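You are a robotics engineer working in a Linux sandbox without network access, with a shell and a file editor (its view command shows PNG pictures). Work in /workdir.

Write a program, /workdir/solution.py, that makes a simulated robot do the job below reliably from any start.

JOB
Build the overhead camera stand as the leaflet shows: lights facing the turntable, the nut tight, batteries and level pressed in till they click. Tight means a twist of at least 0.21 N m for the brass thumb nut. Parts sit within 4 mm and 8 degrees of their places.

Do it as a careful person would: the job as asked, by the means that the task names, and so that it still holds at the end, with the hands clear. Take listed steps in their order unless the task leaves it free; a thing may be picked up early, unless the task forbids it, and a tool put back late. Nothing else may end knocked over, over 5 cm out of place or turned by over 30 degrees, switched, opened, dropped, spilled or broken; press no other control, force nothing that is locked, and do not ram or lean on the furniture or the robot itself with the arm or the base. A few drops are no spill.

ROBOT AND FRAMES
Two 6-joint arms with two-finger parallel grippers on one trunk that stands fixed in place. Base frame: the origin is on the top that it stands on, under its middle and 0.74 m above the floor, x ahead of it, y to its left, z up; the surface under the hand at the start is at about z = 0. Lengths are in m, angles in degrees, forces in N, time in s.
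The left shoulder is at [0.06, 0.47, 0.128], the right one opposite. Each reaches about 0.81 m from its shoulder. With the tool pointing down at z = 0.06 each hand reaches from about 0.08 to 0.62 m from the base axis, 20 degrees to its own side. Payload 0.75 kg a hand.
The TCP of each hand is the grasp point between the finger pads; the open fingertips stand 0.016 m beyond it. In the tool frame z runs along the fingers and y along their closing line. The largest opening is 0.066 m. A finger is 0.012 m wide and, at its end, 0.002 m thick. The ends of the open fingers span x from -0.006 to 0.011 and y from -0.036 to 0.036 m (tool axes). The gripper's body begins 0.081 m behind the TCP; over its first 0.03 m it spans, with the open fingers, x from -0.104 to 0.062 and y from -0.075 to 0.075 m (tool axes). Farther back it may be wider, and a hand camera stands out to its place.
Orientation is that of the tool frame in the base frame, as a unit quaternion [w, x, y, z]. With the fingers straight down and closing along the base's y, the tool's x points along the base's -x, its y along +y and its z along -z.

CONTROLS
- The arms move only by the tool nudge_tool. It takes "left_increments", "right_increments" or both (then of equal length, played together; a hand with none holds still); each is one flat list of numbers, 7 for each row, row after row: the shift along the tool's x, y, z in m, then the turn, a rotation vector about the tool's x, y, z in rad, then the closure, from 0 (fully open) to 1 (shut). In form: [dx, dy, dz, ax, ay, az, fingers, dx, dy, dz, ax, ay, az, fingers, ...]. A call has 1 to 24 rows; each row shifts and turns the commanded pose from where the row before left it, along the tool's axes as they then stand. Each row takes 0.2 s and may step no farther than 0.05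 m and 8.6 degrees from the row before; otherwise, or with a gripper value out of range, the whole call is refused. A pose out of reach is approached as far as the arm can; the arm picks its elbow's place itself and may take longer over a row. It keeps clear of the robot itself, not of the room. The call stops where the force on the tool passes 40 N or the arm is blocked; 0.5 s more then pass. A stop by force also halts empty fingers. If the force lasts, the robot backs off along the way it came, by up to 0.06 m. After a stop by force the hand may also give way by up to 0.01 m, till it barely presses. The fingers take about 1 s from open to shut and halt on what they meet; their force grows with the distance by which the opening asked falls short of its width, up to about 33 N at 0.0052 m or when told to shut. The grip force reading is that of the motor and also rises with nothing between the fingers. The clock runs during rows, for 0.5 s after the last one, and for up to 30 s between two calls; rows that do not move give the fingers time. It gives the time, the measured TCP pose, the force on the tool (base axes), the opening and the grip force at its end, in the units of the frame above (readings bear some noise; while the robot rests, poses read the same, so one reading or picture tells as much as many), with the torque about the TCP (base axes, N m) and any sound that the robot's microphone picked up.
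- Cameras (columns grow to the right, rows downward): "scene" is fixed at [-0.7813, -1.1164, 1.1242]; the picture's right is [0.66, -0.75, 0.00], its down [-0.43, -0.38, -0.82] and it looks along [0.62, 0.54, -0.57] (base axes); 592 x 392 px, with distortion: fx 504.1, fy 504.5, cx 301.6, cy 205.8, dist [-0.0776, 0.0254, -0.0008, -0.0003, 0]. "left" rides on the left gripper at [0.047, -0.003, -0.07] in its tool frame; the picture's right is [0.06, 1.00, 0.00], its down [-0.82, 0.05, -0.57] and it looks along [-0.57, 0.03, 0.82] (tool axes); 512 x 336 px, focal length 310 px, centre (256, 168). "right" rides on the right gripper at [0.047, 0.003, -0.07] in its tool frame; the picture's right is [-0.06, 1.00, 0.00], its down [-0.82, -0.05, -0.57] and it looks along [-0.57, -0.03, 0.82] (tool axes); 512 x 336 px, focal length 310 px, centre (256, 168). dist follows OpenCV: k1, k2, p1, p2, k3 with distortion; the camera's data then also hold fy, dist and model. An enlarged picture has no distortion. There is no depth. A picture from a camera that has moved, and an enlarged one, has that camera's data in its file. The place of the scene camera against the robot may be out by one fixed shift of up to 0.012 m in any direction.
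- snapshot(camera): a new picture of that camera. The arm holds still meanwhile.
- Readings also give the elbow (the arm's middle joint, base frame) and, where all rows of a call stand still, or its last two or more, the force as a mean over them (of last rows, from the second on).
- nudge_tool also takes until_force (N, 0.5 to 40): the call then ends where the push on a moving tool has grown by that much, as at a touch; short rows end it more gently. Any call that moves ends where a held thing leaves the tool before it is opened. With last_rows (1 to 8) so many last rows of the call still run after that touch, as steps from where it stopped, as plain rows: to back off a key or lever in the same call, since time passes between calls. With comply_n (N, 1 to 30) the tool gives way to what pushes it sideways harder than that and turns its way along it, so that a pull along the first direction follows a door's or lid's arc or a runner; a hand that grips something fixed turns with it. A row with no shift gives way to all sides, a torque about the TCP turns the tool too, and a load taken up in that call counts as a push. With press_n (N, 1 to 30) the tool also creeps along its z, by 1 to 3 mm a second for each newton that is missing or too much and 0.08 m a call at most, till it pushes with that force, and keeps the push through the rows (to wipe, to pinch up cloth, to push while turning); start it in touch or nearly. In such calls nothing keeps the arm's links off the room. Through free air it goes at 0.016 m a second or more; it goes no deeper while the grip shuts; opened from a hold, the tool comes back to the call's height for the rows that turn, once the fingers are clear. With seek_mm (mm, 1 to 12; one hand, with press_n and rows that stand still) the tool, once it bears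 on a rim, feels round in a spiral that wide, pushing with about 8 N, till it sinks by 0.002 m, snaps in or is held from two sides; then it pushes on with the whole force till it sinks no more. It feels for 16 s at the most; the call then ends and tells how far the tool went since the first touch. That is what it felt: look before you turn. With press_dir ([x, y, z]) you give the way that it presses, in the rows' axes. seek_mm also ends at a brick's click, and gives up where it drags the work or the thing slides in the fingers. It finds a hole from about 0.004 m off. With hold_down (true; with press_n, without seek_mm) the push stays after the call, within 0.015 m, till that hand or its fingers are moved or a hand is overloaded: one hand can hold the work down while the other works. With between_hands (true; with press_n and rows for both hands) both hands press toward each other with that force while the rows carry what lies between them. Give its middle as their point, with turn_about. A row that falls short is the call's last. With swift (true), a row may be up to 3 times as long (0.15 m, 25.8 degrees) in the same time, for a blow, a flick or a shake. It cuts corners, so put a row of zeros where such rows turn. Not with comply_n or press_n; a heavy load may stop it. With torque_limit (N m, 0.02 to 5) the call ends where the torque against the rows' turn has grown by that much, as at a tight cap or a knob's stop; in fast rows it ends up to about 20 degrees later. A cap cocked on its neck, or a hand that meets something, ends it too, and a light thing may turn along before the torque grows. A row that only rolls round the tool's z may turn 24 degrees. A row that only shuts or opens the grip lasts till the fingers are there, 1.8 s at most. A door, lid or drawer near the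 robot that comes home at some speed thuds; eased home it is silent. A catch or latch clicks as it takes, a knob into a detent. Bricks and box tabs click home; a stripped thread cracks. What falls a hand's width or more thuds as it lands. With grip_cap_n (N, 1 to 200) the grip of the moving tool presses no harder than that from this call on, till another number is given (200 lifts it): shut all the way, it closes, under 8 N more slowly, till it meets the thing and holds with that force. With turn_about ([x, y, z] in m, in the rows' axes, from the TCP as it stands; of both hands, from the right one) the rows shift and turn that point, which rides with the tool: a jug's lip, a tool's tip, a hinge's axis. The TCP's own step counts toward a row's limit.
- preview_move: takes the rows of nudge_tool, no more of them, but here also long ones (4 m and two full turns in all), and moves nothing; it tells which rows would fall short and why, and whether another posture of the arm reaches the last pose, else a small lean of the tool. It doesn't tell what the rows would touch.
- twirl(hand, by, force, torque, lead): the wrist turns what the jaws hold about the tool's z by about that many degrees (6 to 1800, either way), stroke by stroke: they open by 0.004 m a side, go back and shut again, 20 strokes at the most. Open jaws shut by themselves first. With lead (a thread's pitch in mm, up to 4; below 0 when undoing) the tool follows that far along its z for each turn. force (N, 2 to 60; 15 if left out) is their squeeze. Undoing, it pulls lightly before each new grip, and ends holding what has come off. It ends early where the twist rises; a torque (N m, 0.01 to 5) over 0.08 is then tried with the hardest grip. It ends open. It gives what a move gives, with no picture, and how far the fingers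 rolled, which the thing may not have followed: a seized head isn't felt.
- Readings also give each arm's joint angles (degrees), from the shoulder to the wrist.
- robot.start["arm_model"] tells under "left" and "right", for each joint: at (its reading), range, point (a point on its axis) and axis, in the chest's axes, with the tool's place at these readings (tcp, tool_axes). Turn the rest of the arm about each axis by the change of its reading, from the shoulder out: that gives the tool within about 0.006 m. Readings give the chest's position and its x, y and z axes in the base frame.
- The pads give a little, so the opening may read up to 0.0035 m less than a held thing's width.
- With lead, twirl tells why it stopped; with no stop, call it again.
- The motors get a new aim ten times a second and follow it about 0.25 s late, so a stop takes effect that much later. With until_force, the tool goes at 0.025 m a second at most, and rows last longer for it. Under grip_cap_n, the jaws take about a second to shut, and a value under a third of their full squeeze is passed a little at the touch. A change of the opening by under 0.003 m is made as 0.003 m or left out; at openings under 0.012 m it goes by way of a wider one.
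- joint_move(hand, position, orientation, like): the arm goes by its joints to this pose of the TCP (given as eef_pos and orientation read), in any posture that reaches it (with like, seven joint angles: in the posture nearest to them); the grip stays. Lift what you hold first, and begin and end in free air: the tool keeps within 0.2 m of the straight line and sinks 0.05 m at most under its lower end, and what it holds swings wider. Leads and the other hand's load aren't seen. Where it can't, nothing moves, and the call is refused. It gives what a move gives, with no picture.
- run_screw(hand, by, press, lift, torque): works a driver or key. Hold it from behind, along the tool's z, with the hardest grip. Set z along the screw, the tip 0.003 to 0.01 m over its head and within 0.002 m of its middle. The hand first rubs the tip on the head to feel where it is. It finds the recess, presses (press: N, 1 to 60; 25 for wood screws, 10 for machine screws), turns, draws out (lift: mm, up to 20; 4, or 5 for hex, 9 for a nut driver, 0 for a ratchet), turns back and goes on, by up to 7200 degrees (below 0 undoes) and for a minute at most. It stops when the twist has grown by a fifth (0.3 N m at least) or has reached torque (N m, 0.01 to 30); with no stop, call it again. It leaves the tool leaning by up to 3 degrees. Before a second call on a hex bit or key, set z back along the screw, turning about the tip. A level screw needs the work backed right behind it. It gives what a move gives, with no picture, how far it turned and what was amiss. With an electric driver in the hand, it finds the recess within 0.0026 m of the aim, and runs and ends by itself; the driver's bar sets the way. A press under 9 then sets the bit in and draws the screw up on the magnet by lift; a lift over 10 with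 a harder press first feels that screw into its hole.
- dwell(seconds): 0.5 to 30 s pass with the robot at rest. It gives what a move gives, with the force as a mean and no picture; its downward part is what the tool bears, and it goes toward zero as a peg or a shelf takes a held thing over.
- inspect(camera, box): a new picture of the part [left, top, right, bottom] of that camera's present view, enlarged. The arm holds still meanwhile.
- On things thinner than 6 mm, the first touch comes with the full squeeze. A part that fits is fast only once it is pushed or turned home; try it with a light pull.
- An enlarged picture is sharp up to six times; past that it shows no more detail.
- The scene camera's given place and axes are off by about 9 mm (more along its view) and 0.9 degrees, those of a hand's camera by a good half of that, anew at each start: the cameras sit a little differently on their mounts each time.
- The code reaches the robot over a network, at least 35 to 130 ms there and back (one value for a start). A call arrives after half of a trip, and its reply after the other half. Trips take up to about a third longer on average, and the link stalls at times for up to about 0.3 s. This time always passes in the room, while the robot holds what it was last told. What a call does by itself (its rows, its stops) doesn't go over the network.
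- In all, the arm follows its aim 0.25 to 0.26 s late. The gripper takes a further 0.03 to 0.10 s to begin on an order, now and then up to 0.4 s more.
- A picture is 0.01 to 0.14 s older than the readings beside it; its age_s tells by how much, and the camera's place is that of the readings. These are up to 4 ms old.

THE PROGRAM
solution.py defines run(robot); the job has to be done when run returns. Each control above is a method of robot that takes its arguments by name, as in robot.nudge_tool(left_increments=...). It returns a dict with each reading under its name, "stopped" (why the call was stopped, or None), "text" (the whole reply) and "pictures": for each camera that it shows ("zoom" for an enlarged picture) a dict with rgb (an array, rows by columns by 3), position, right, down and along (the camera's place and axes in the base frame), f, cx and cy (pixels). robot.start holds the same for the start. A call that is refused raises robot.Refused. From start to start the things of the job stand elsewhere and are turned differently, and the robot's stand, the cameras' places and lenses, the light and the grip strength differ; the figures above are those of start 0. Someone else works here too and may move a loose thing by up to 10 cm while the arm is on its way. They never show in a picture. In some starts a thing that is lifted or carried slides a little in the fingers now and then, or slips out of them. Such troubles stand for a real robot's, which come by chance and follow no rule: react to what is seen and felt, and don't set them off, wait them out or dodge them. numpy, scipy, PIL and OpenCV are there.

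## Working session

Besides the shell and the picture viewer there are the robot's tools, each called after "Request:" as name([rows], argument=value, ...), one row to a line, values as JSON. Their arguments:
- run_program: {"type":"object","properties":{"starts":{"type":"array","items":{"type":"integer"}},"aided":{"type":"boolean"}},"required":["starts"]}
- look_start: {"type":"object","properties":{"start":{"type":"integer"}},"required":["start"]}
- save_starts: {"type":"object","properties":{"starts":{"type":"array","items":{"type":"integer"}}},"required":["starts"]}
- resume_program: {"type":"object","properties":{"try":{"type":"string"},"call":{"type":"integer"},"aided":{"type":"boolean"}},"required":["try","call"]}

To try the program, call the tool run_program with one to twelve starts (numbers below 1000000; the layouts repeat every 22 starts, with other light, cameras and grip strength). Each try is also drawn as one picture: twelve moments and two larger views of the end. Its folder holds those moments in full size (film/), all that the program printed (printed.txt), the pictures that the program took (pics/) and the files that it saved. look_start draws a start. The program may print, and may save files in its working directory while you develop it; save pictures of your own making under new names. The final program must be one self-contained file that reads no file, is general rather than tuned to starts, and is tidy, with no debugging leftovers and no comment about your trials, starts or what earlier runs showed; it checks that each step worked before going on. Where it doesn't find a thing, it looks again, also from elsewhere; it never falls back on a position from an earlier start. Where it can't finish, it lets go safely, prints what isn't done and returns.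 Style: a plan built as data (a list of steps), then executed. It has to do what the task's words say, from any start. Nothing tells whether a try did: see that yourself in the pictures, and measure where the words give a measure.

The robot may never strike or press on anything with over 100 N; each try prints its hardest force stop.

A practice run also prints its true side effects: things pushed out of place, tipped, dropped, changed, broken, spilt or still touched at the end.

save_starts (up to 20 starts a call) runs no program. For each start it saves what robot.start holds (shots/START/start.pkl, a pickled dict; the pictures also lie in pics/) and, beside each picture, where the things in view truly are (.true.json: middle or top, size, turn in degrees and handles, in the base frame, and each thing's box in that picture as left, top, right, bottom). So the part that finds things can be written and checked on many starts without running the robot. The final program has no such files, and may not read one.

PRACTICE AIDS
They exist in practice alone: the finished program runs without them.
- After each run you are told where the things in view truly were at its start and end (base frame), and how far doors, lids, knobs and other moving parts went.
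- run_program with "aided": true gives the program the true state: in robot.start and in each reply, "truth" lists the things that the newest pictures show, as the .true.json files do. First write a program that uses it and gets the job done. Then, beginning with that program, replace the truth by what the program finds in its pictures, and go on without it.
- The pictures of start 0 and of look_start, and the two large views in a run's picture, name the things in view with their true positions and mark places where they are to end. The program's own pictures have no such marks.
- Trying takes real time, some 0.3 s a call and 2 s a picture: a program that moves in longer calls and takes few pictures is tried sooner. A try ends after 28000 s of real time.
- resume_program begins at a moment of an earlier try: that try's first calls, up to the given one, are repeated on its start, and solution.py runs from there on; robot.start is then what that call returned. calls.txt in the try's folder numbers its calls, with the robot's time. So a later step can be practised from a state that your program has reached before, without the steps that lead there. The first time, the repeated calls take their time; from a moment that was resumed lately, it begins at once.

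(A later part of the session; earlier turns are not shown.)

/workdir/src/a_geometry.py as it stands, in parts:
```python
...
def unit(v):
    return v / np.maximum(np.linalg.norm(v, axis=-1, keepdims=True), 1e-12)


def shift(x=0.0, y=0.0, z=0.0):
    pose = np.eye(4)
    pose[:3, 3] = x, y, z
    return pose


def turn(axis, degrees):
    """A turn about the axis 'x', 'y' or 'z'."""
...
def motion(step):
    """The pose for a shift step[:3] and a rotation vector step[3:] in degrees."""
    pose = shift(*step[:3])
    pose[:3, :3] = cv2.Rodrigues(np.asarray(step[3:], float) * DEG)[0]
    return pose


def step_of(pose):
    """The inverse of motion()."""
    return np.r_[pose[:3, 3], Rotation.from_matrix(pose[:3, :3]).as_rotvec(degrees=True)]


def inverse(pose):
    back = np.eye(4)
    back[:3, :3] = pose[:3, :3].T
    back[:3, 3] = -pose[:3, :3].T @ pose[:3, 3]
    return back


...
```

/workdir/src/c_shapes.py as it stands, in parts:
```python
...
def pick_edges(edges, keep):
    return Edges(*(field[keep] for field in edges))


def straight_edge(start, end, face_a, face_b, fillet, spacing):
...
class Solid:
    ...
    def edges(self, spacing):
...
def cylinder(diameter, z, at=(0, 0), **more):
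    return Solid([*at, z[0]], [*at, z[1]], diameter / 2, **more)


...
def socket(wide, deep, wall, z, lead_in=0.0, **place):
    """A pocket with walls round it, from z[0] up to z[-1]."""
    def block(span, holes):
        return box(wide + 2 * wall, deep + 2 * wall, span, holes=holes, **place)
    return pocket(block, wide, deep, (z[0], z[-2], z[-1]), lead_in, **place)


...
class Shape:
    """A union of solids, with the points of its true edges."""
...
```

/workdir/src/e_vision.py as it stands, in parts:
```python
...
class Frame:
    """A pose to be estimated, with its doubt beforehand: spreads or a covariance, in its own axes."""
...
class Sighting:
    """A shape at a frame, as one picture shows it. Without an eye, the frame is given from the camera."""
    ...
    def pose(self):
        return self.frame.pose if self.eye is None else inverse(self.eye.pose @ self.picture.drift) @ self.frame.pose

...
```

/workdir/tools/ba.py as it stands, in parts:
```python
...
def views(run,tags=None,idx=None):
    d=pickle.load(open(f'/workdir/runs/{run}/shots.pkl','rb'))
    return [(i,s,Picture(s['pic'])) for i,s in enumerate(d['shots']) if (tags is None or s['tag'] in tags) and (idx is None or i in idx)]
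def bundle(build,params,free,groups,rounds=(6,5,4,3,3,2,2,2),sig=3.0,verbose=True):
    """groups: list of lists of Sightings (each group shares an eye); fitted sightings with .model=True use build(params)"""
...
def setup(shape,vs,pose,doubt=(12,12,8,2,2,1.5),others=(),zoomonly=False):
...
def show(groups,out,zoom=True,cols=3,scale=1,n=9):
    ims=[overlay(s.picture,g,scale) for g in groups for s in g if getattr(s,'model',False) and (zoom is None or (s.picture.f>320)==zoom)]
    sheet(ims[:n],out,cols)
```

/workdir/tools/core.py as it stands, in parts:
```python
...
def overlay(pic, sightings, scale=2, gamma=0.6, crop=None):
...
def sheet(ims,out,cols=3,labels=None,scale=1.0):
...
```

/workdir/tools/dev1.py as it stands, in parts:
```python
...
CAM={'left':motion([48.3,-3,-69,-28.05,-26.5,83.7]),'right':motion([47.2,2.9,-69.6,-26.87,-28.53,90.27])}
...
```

View /workdir/pics/m1.png

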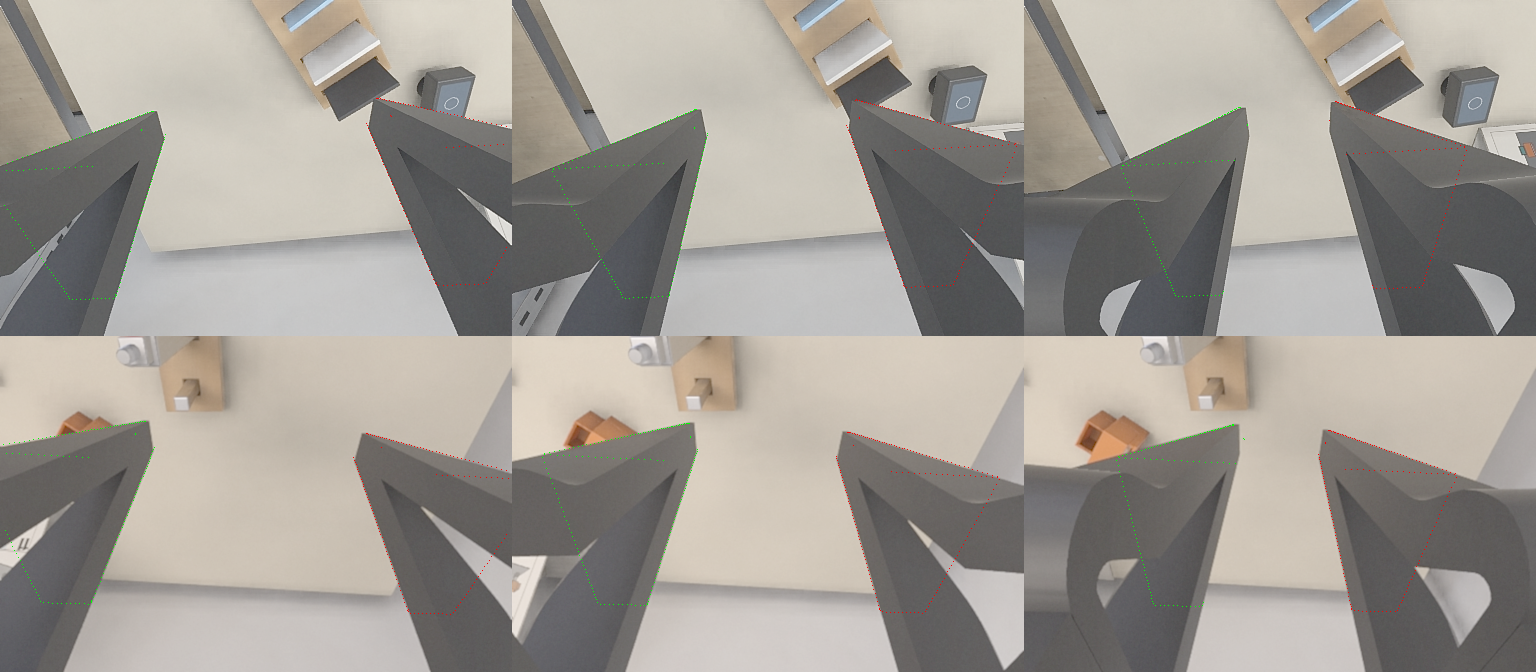

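```bash
cd /workdir && export OMP_NUM_THREADS=1 OPENBLAS_NUM_THREADS=1; cat > /tmp/t5.py <<'EOF'
import sys; sys.path.insert(0,'/workdir/tools')
from ba import *
from dev1 import CAM
import inspect
vs=views('007_start11',['fingers'])
M={'right':CAM['right']@motion([-2.9,1.4,-2.2,-.4,.08,.22]),'left':CAM['left']@motion([-1.53,7.36,-3.66,0.02,0.82,0.24])}
def finger(zt=15.7,ax=8.5,ay=0.06,bx=-1.1,by=0.07,ox=8.5,oy=2,o2x=19.45,o2y=15.6,b2x=-18.8,b2y=4.9,nx=2.47,ny=1.73,nz=-2.92,n1x=12,n1y=2.6,n2x=-9,n2y=4.2):
    up=np.array([0.5,-0.3,-0.8]); L=[((ax,ay,zt),(bx,by,zt)),((ox,oy,zt),(o2x,o2y,-30)),((bx,by,zt),(b2x,b2y,-30)),((nx,ny,nz),(n1x,n1y,-30)),((nx,ny,nz),(n2x,n2y,-30))]
    s=Shape(box(1,1,(90,91)),marks=[straight_edge(np.array(a,float),np.array(b,float),unit(up),unit(up),0,1.0) for a,b in L])
    s.edges=pick_edges(s.edges,s.edges.point[:,2]<50)
    return s
P={k:v.default for k,v in inspect.signature(finger).parameters.items()}
groups=[]
eyes={h:Frame(M[h],(.5,.5,.5,.1,.1,.1)) for h in M}
for i,s,p in vs:
    g=s['reading'][s['cam']+'_finger_gap']*1000
    if g<20: continue
    m=Sighting(p,finger(**P),Frame(shift(y=g/2)),eyes[s['cam']]); m.model=True
    m2=Sighting(p,finger(**P),Frame(np.diag([1,-1,1,1.])@shift(y=g/2)),eyes[s['cam']]); m2.model=True
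    groups.append([m,m2])
P=bundle(finger,P,list(P),groups,rounds=(15,10,8,6,4,3,2,2),sig=4)
for h in M: print(step_of(inverse(M[h])@eyes[h].pose), eyes[h].pose[:3,3],np.sqrt(np.diag(eyes[h].cov)))
sheet([overlay(g[0].picture,g,1,0.5) for g in groups],'m1.png',3)
EOF
python3 /tmp/t5.py
cat > /tmp/t6.py <<'EOF'
import sys; sys.path.insert(0,'/workdir/tools')
from ba import *
import inspect
def P0(f): return {k:v.default for k,v in inspect.signature(f).parameters.items()}
def arm(bw=30,y0=-73,y1=29,t=10,hy=-58,hw=15,ry=-3,ro=24,ri=18.6,rh=16,tw=64,ty=50,td=46,th=12,iw=57.5,idp=39.5,wt=2.5,wh=18.5,ld=34):
    return Shape(box(bw,y1-y0,(0,t),at=(0,(y0+y1)/2),holes=[box(hw,hw,(-1,20),at=(0,hy))]),
      cylinder(ro,(t,rh),at=(0,ry),holes=[cylinder(ri,(t,30),at=(0,ry))]),
      box(tw,td,(0,th),at=(0,ty),holes=[cylinder(ld,(-1,30),at=(0,ty))]),*socket(iw,idp,wt,(th,wh),0,at=(0,ty)))
P=P0(arm)
g=setup(arm(**P),views('005_start4',['arm']),shift(306,412)@turn('z',-99+180))
print([x[0].support for x in g])
show(g,'m2.png',True,scale=2,cols=2)
EOF
python3 /tmp/t6.py
```

```text
zt=15.61±0.49 ax=8.50±4.00 ay=-0.08±0.12 bx=-1.24±0.44 by=-0.12±0.10 ox=8.48±0.49 oy=1.90±1.07 o2x=17.87±0.45 o2y=21.21±0.88 b2x=-17.76±0.55 b2y=4.47±0.17 nx=2.24±0.43 ny=1.76±0.14 nz=-1.81±0.57 n1x=8.01±0.42 n1y=4.40±0.24 n2x=-7.96±0.54 n2y=4.58±0.18
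support [0.95 0.99 0.97 0.99 0.99 0.99 0.96 0.94 0.97 0.97 0.99 0.99]
[-0.32 -0.21 -0.23  0.02  0.06 -0.13] [ 47.83  -0.29 -72.27] [0.12 0.36 0.36 0.09 0.07 0.04]
[ 0.22  0.21  0.2  -0.03  0.05  0.03] [ 44.03  -4.06 -76.19] [0.12 0.36 0.36 0.09 0.07 0.04]
[np.float64(0.8247182675809864), np.float64(0.7587920931138091), np.float64(0.7800892703543244)]
```

View /workdir/pics/m2.png

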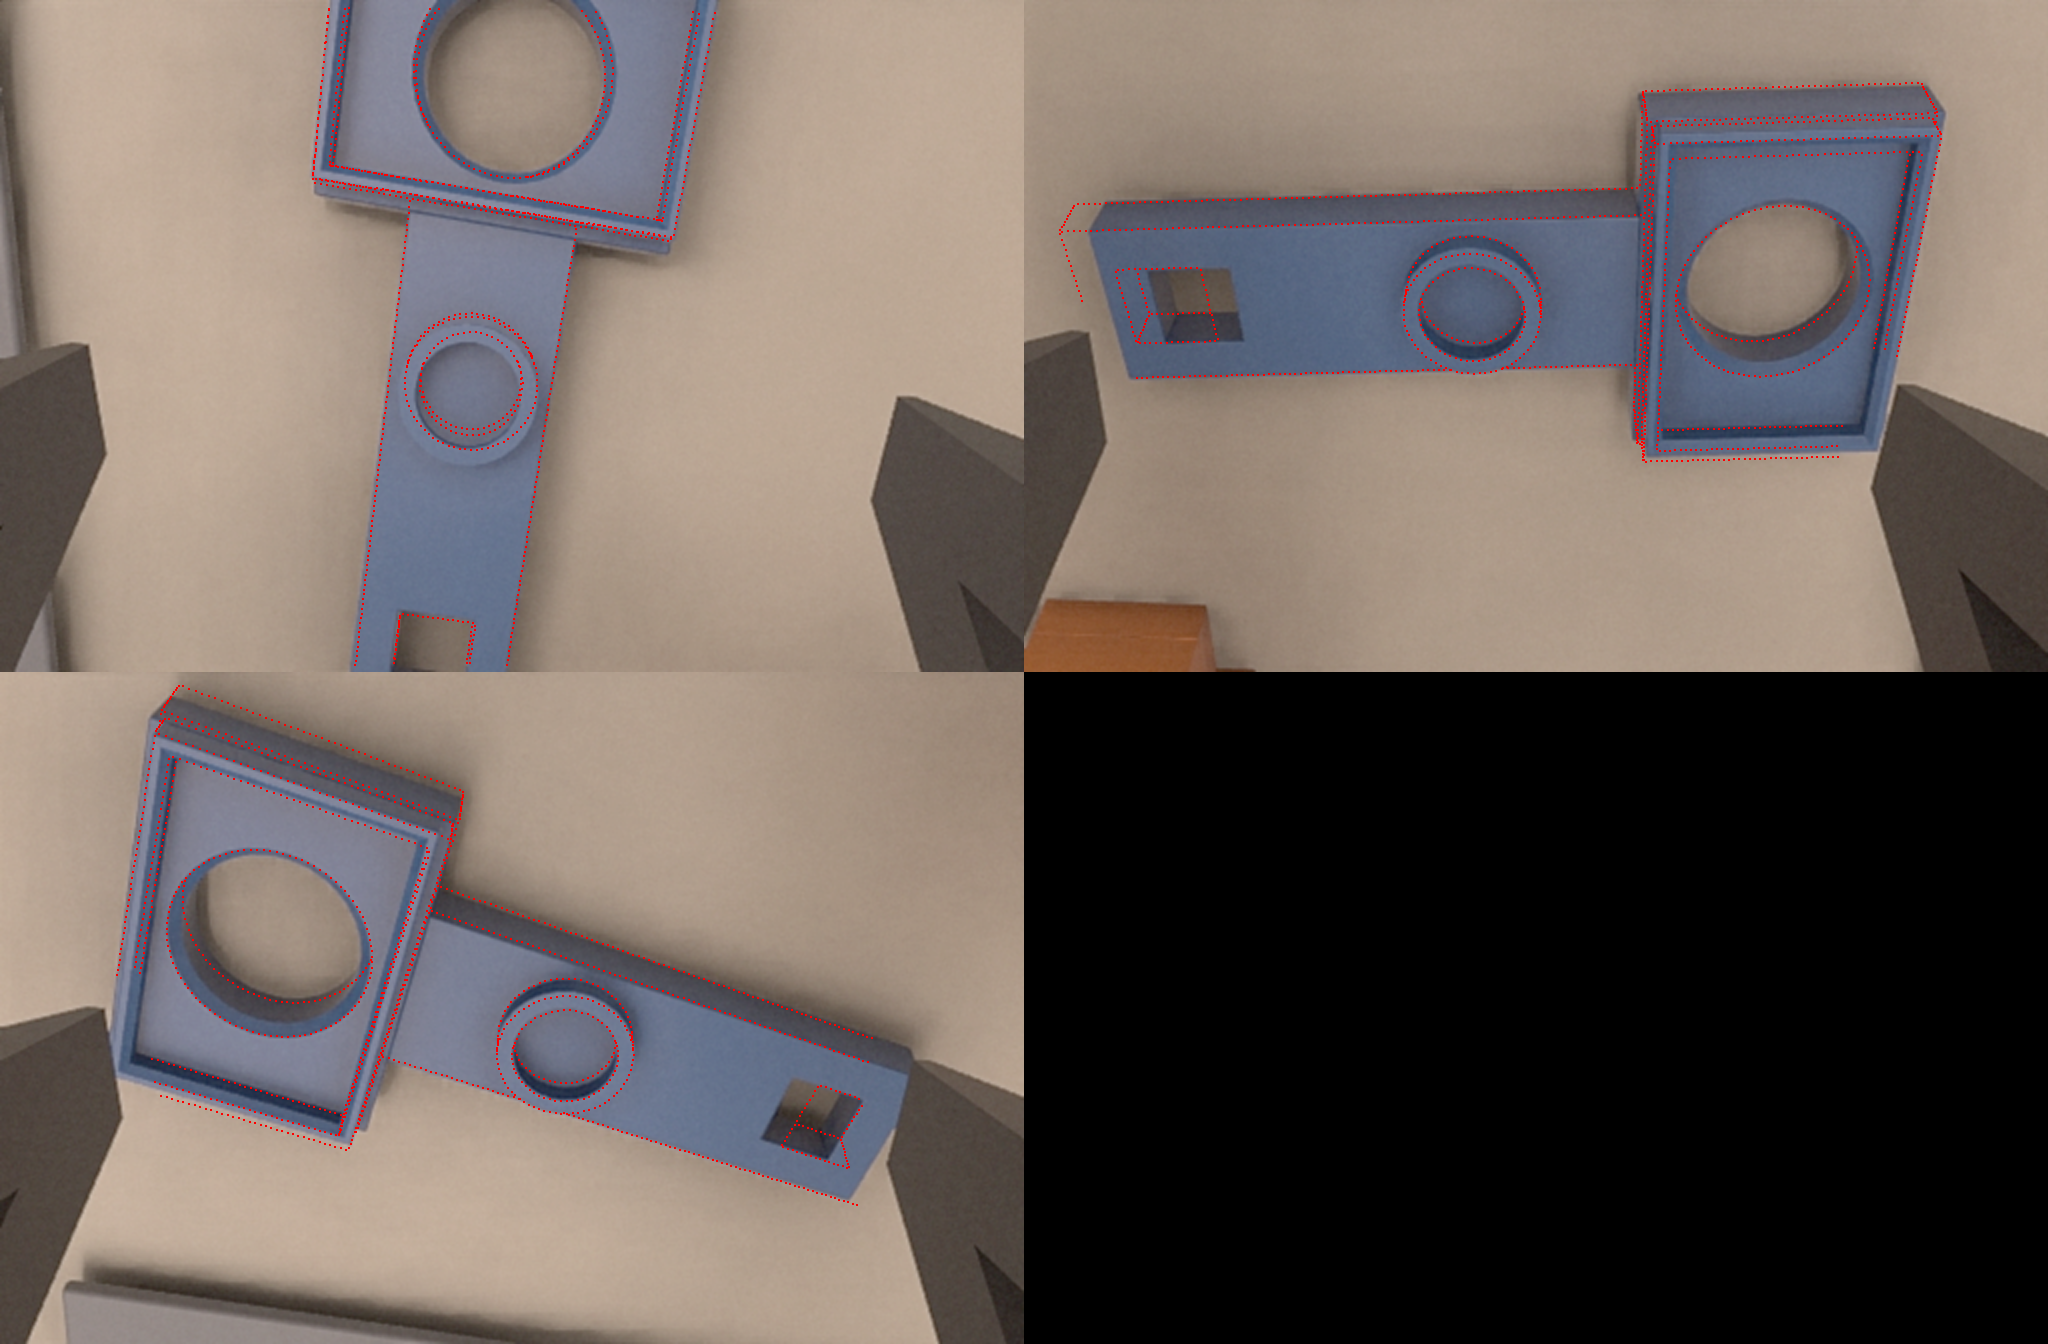

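```bash
cd /workdir && export OMP_NUM_THREADS=1 OPENBLAS_NUM_THREADS=1; cat > /tmp/t6.py <<'EOF'
import sys; sys.path.insert(0,'/workdir/tools')
from ba import *
import inspect
def P0(f): return {k:v.default for k,v in inspect.signature(f).parameters.items()}
def arm(bw=30,y0=-16,t=10,hw=15,ry=52,ro=24.5,ri=18.6,rh=16,tw=64,ty=105,td=48,th=12.5,iw=57,idp=39,wt=3,wh=18.5,ld=34,ld2=31,c=1.5):
    return Shape(box(bw,ty-td/2-y0,(0,t),at=(0,(y0+ty-td/2)/2),holes=[box(hw,hw,(-1,20))]),
      cylinder(ro,(t,rh),at=(0,ry),holes=[cylinder(ri,(t,30),at=(0,ry))]),
      box(tw,td,(0,th-1.5),at=(0,ty),holes=[cylinder(ld2,(-1,30),at=(0,ty))]),box(tw,td,(th-1.5,th),at=(0,ty),holes=[cylinder(ld,(-1,30),at=(0,ty))]),*socket(iw,idp,wt,(th,wh),c,at=(0,ty)))
P=P0(arm)
for it in range(2):
    g=setup(arm(**P),views('005_start4',['arm']),shift(306,412)@turn('z',-99+180)@shift(y=-57))
    P=bundle(arm,P,[k for k in P if k not in ('ty','c')],g,rounds=(8,6,4,3,2,2))
ims=[overlay(s.picture,x,1) for x in g for s in x if getattr(s,'model',False) and s.picture.f>320]
def light(W=56,y0=-12,y1=12,H=50,pw=31,pd=15,pt=2.5,ph=36,pf=5,ry=20,rw=2.5,rh=42,lw=10,lt=2.5,bh=6,c=1.5):
    # front is +y
    return Shape(box(W,y1-y0,(0,H),at=(0,(y0+y1)/2),fillet=0.6),*socket(pw,pd,pt,(0,pf,ph),c,at=(0,y0-pt-pd/2)),
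      *[box(rw,ry-y1,(0,rh),at=(k*(W-rw)/2,(ry+y1)/2)) for k in(-1,1)],*[box(lw,lt,(0,rh),at=(k*(W-lw)/2,ry+lt/2)) for k in(-1,1)],box(W,ry+lt-y1,(0,bh),at=(0,(y1+ry+lt)/2)))
P=P0(light)
for yaw in (0,180):
    g=setup(light(**P),views('005_start4',['light1']),shift(403,601)@turn('z',-22+yaw)@shift(y=4.5))
    print(yaw,[x[0].support for x in g])
    if yaw==0 or g[0][0].support>best[0][0].support: best=g; by=yaw
g=best+setup(light(**P),views('005_start4',['light2']),shift(417,505)@turn('z',166+by)@shift(y=4.5))
ims+=[overlay(s.picture,x,1) for x in g for s in x if getattr(s,'model',False) and s.picture.f>320]
sheet(ims,'m2.png',3,scale=1.25)
EOF
python3 /tmp/t6.py
```

```text
bw=30.07±0.08 y0=-15.82±0.11 t=11.70±0.15 hw=14.96±0.09 ry=50.62±0.06 ro=25.05±0.07 ri=19.03±0.07 rh=16.68±0.17 tw=64.01±0.15 td=49.31±0.10 th=11.98±0.15 iw=57.53±0.13 idp=40.58±0.10 wt=2.87±0.05 wh=17.58±0.16 ld=34.21±0.11 ld2=31.24±0.09
support [0.91 0.93 0.93 0.88 0.92 0.84]
bw=29.92±0.08 y0=-15.79±0.11 t=11.86±0.15 hw=14.88±0.08 ry=50.35±0.06 ro=24.96±0.07 ri=18.96±0.07 rh=16.90±0.16 tw=63.69±0.14 td=49.80±0.11 th=11.89±0.14 iw=57.58±0.12 idp=41.08±0.10 wt=2.74±0.05 wh=17.70±0.15 ld=35.00±0.09 ld2=31.37±0.07
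support [0.91 0.94 0.92 0.85 0.93 0.87]
0 [np.float64(0.47849428158267016), np.float64(0.5778457527922275), np.float64(0.5573121998945239)]
180 [np.float64(0.715046750609343), np.float64(0.735383435171145), np.float64(0.7042955333323665)]
```

View /workdir/pics/m2.png

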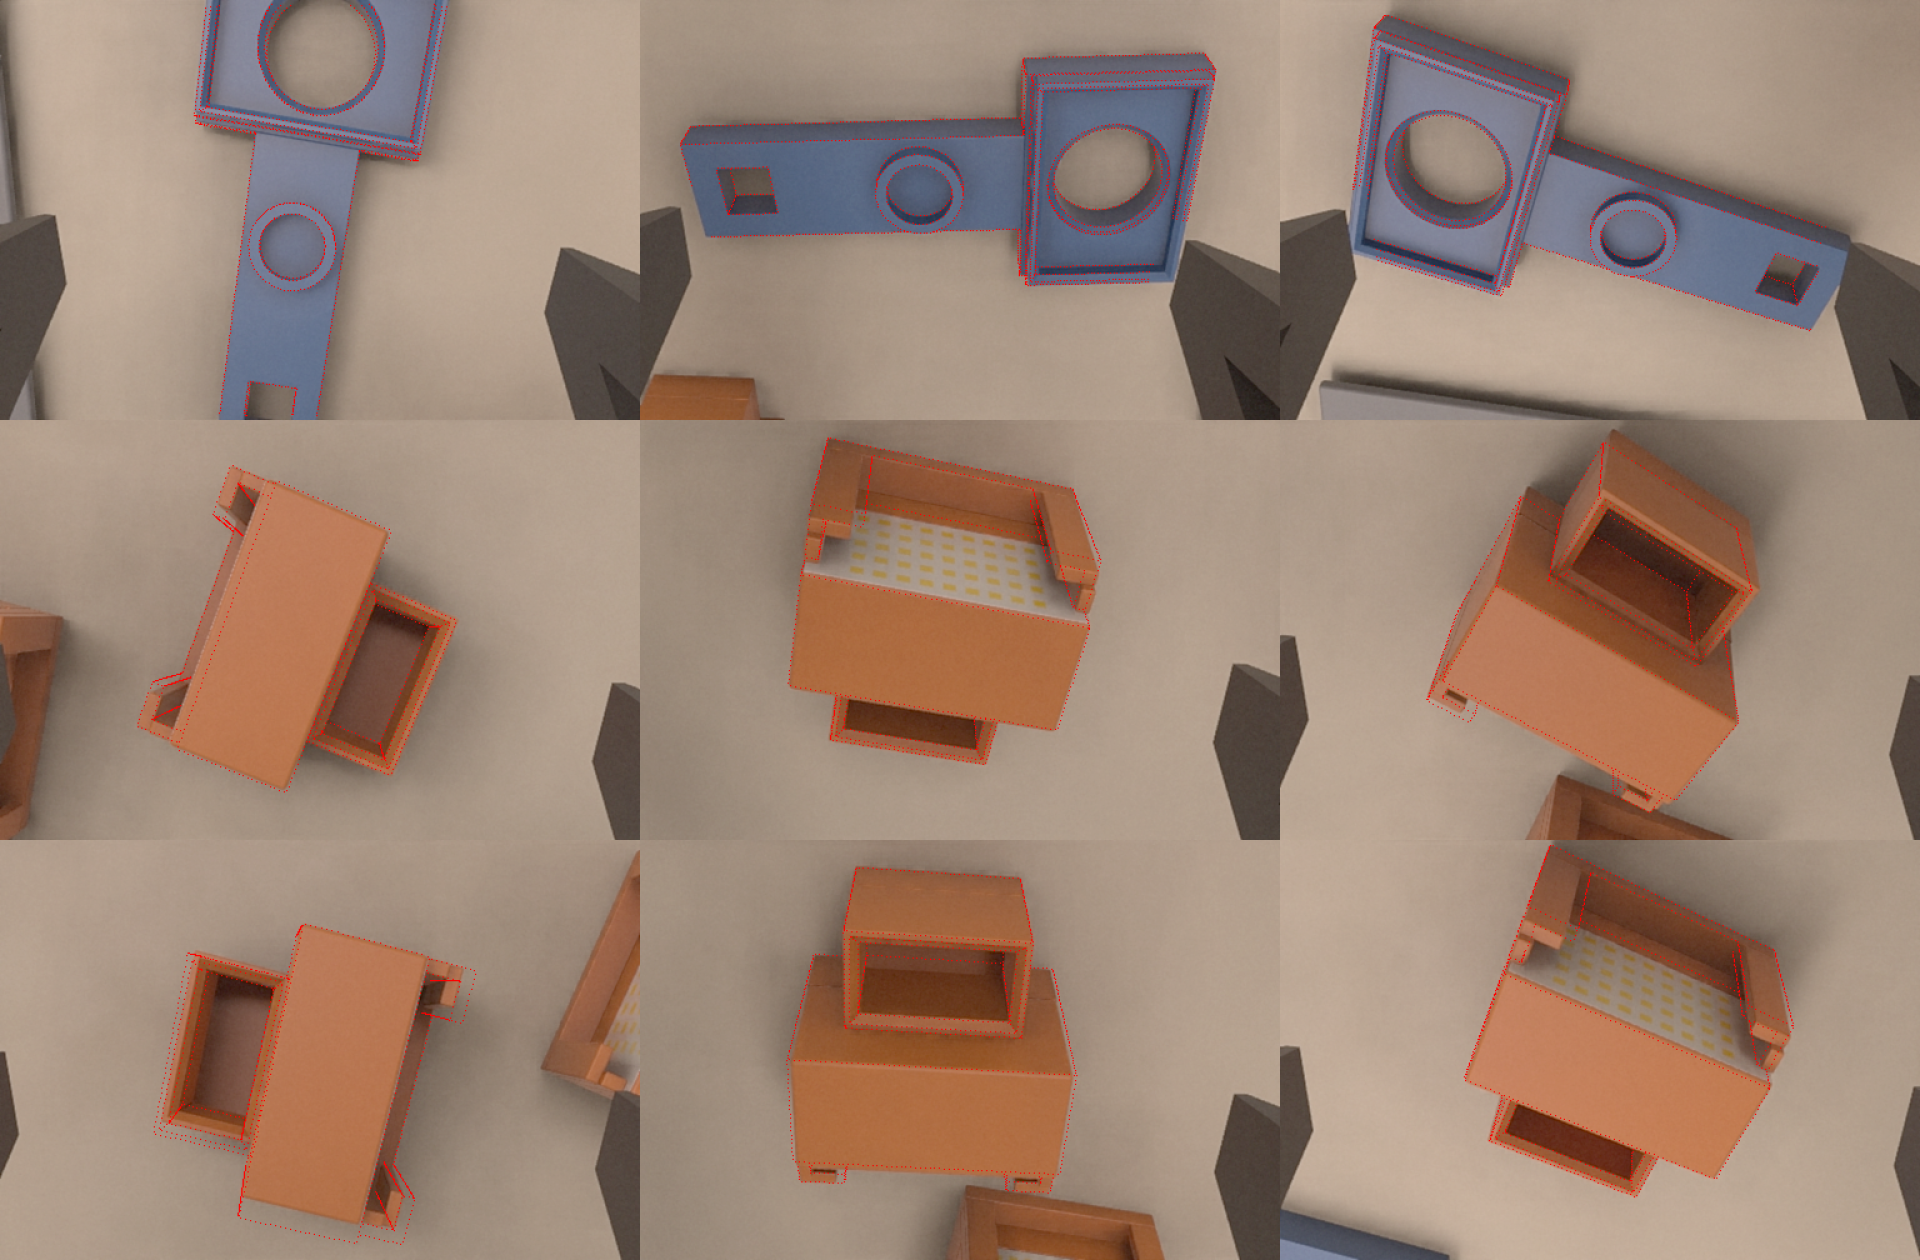

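```bash
cd /workdir && export OMP_NUM_THREADS=1 OPENBLAS_NUM_THREADS=1
cat > /tmp/t7.py <<'EOF'
import sys; sys.path.insert(0,'/workdir/tools')
from core import *
ims=[]
for s in (0,2,4,7,11,12,13,16,19,3,15,18):
    d=pickle.load(open(f'/workdir/shots/{s}/start.pkl','rb'))['pictures']['scene']
    X,Y=np.meshgrid(np.arange(850,-200,-2.5),np.arange(900,-900,-2.5),indexing='ij')
    P=np.stack([X,Y,0*X],-1)/1000-d['position']; C=P@np.c_[d['right'],d['down'],d['along']]
    x,y=C[...,0]/C[...,2],C[...,1]/C[...,2]; r2=x*x+y*y; k=d['dist']; f=1+k[0]*r2+k[1]*r2*r2
    u=d['cx']+d['f']*x*f-.5; v=d['cy']+d['fy']*y*f-.5; u[r2>1.2]=-9
    im=cv2.remap(d['rgb'],u.astype(np.float32),v.astype(np.float32),cv2.INTER_LINEAR)
    for g in range(-100,801,100): im[int((850-g)/2.5),::4]=(255,0,0)
    for g in range(-800,801,100): im[::4,int((900-g)/2.5)]=(255,0,0) if g else (0,0,255)
    ims.append(im)
sheet(ims,'m1.png',3,labels=(0,2,4,7,11,12,13,16,19,3,15,18),scale=0.85)
EOF
python3 /tmp/t7.py
```

```text
(no output)
```

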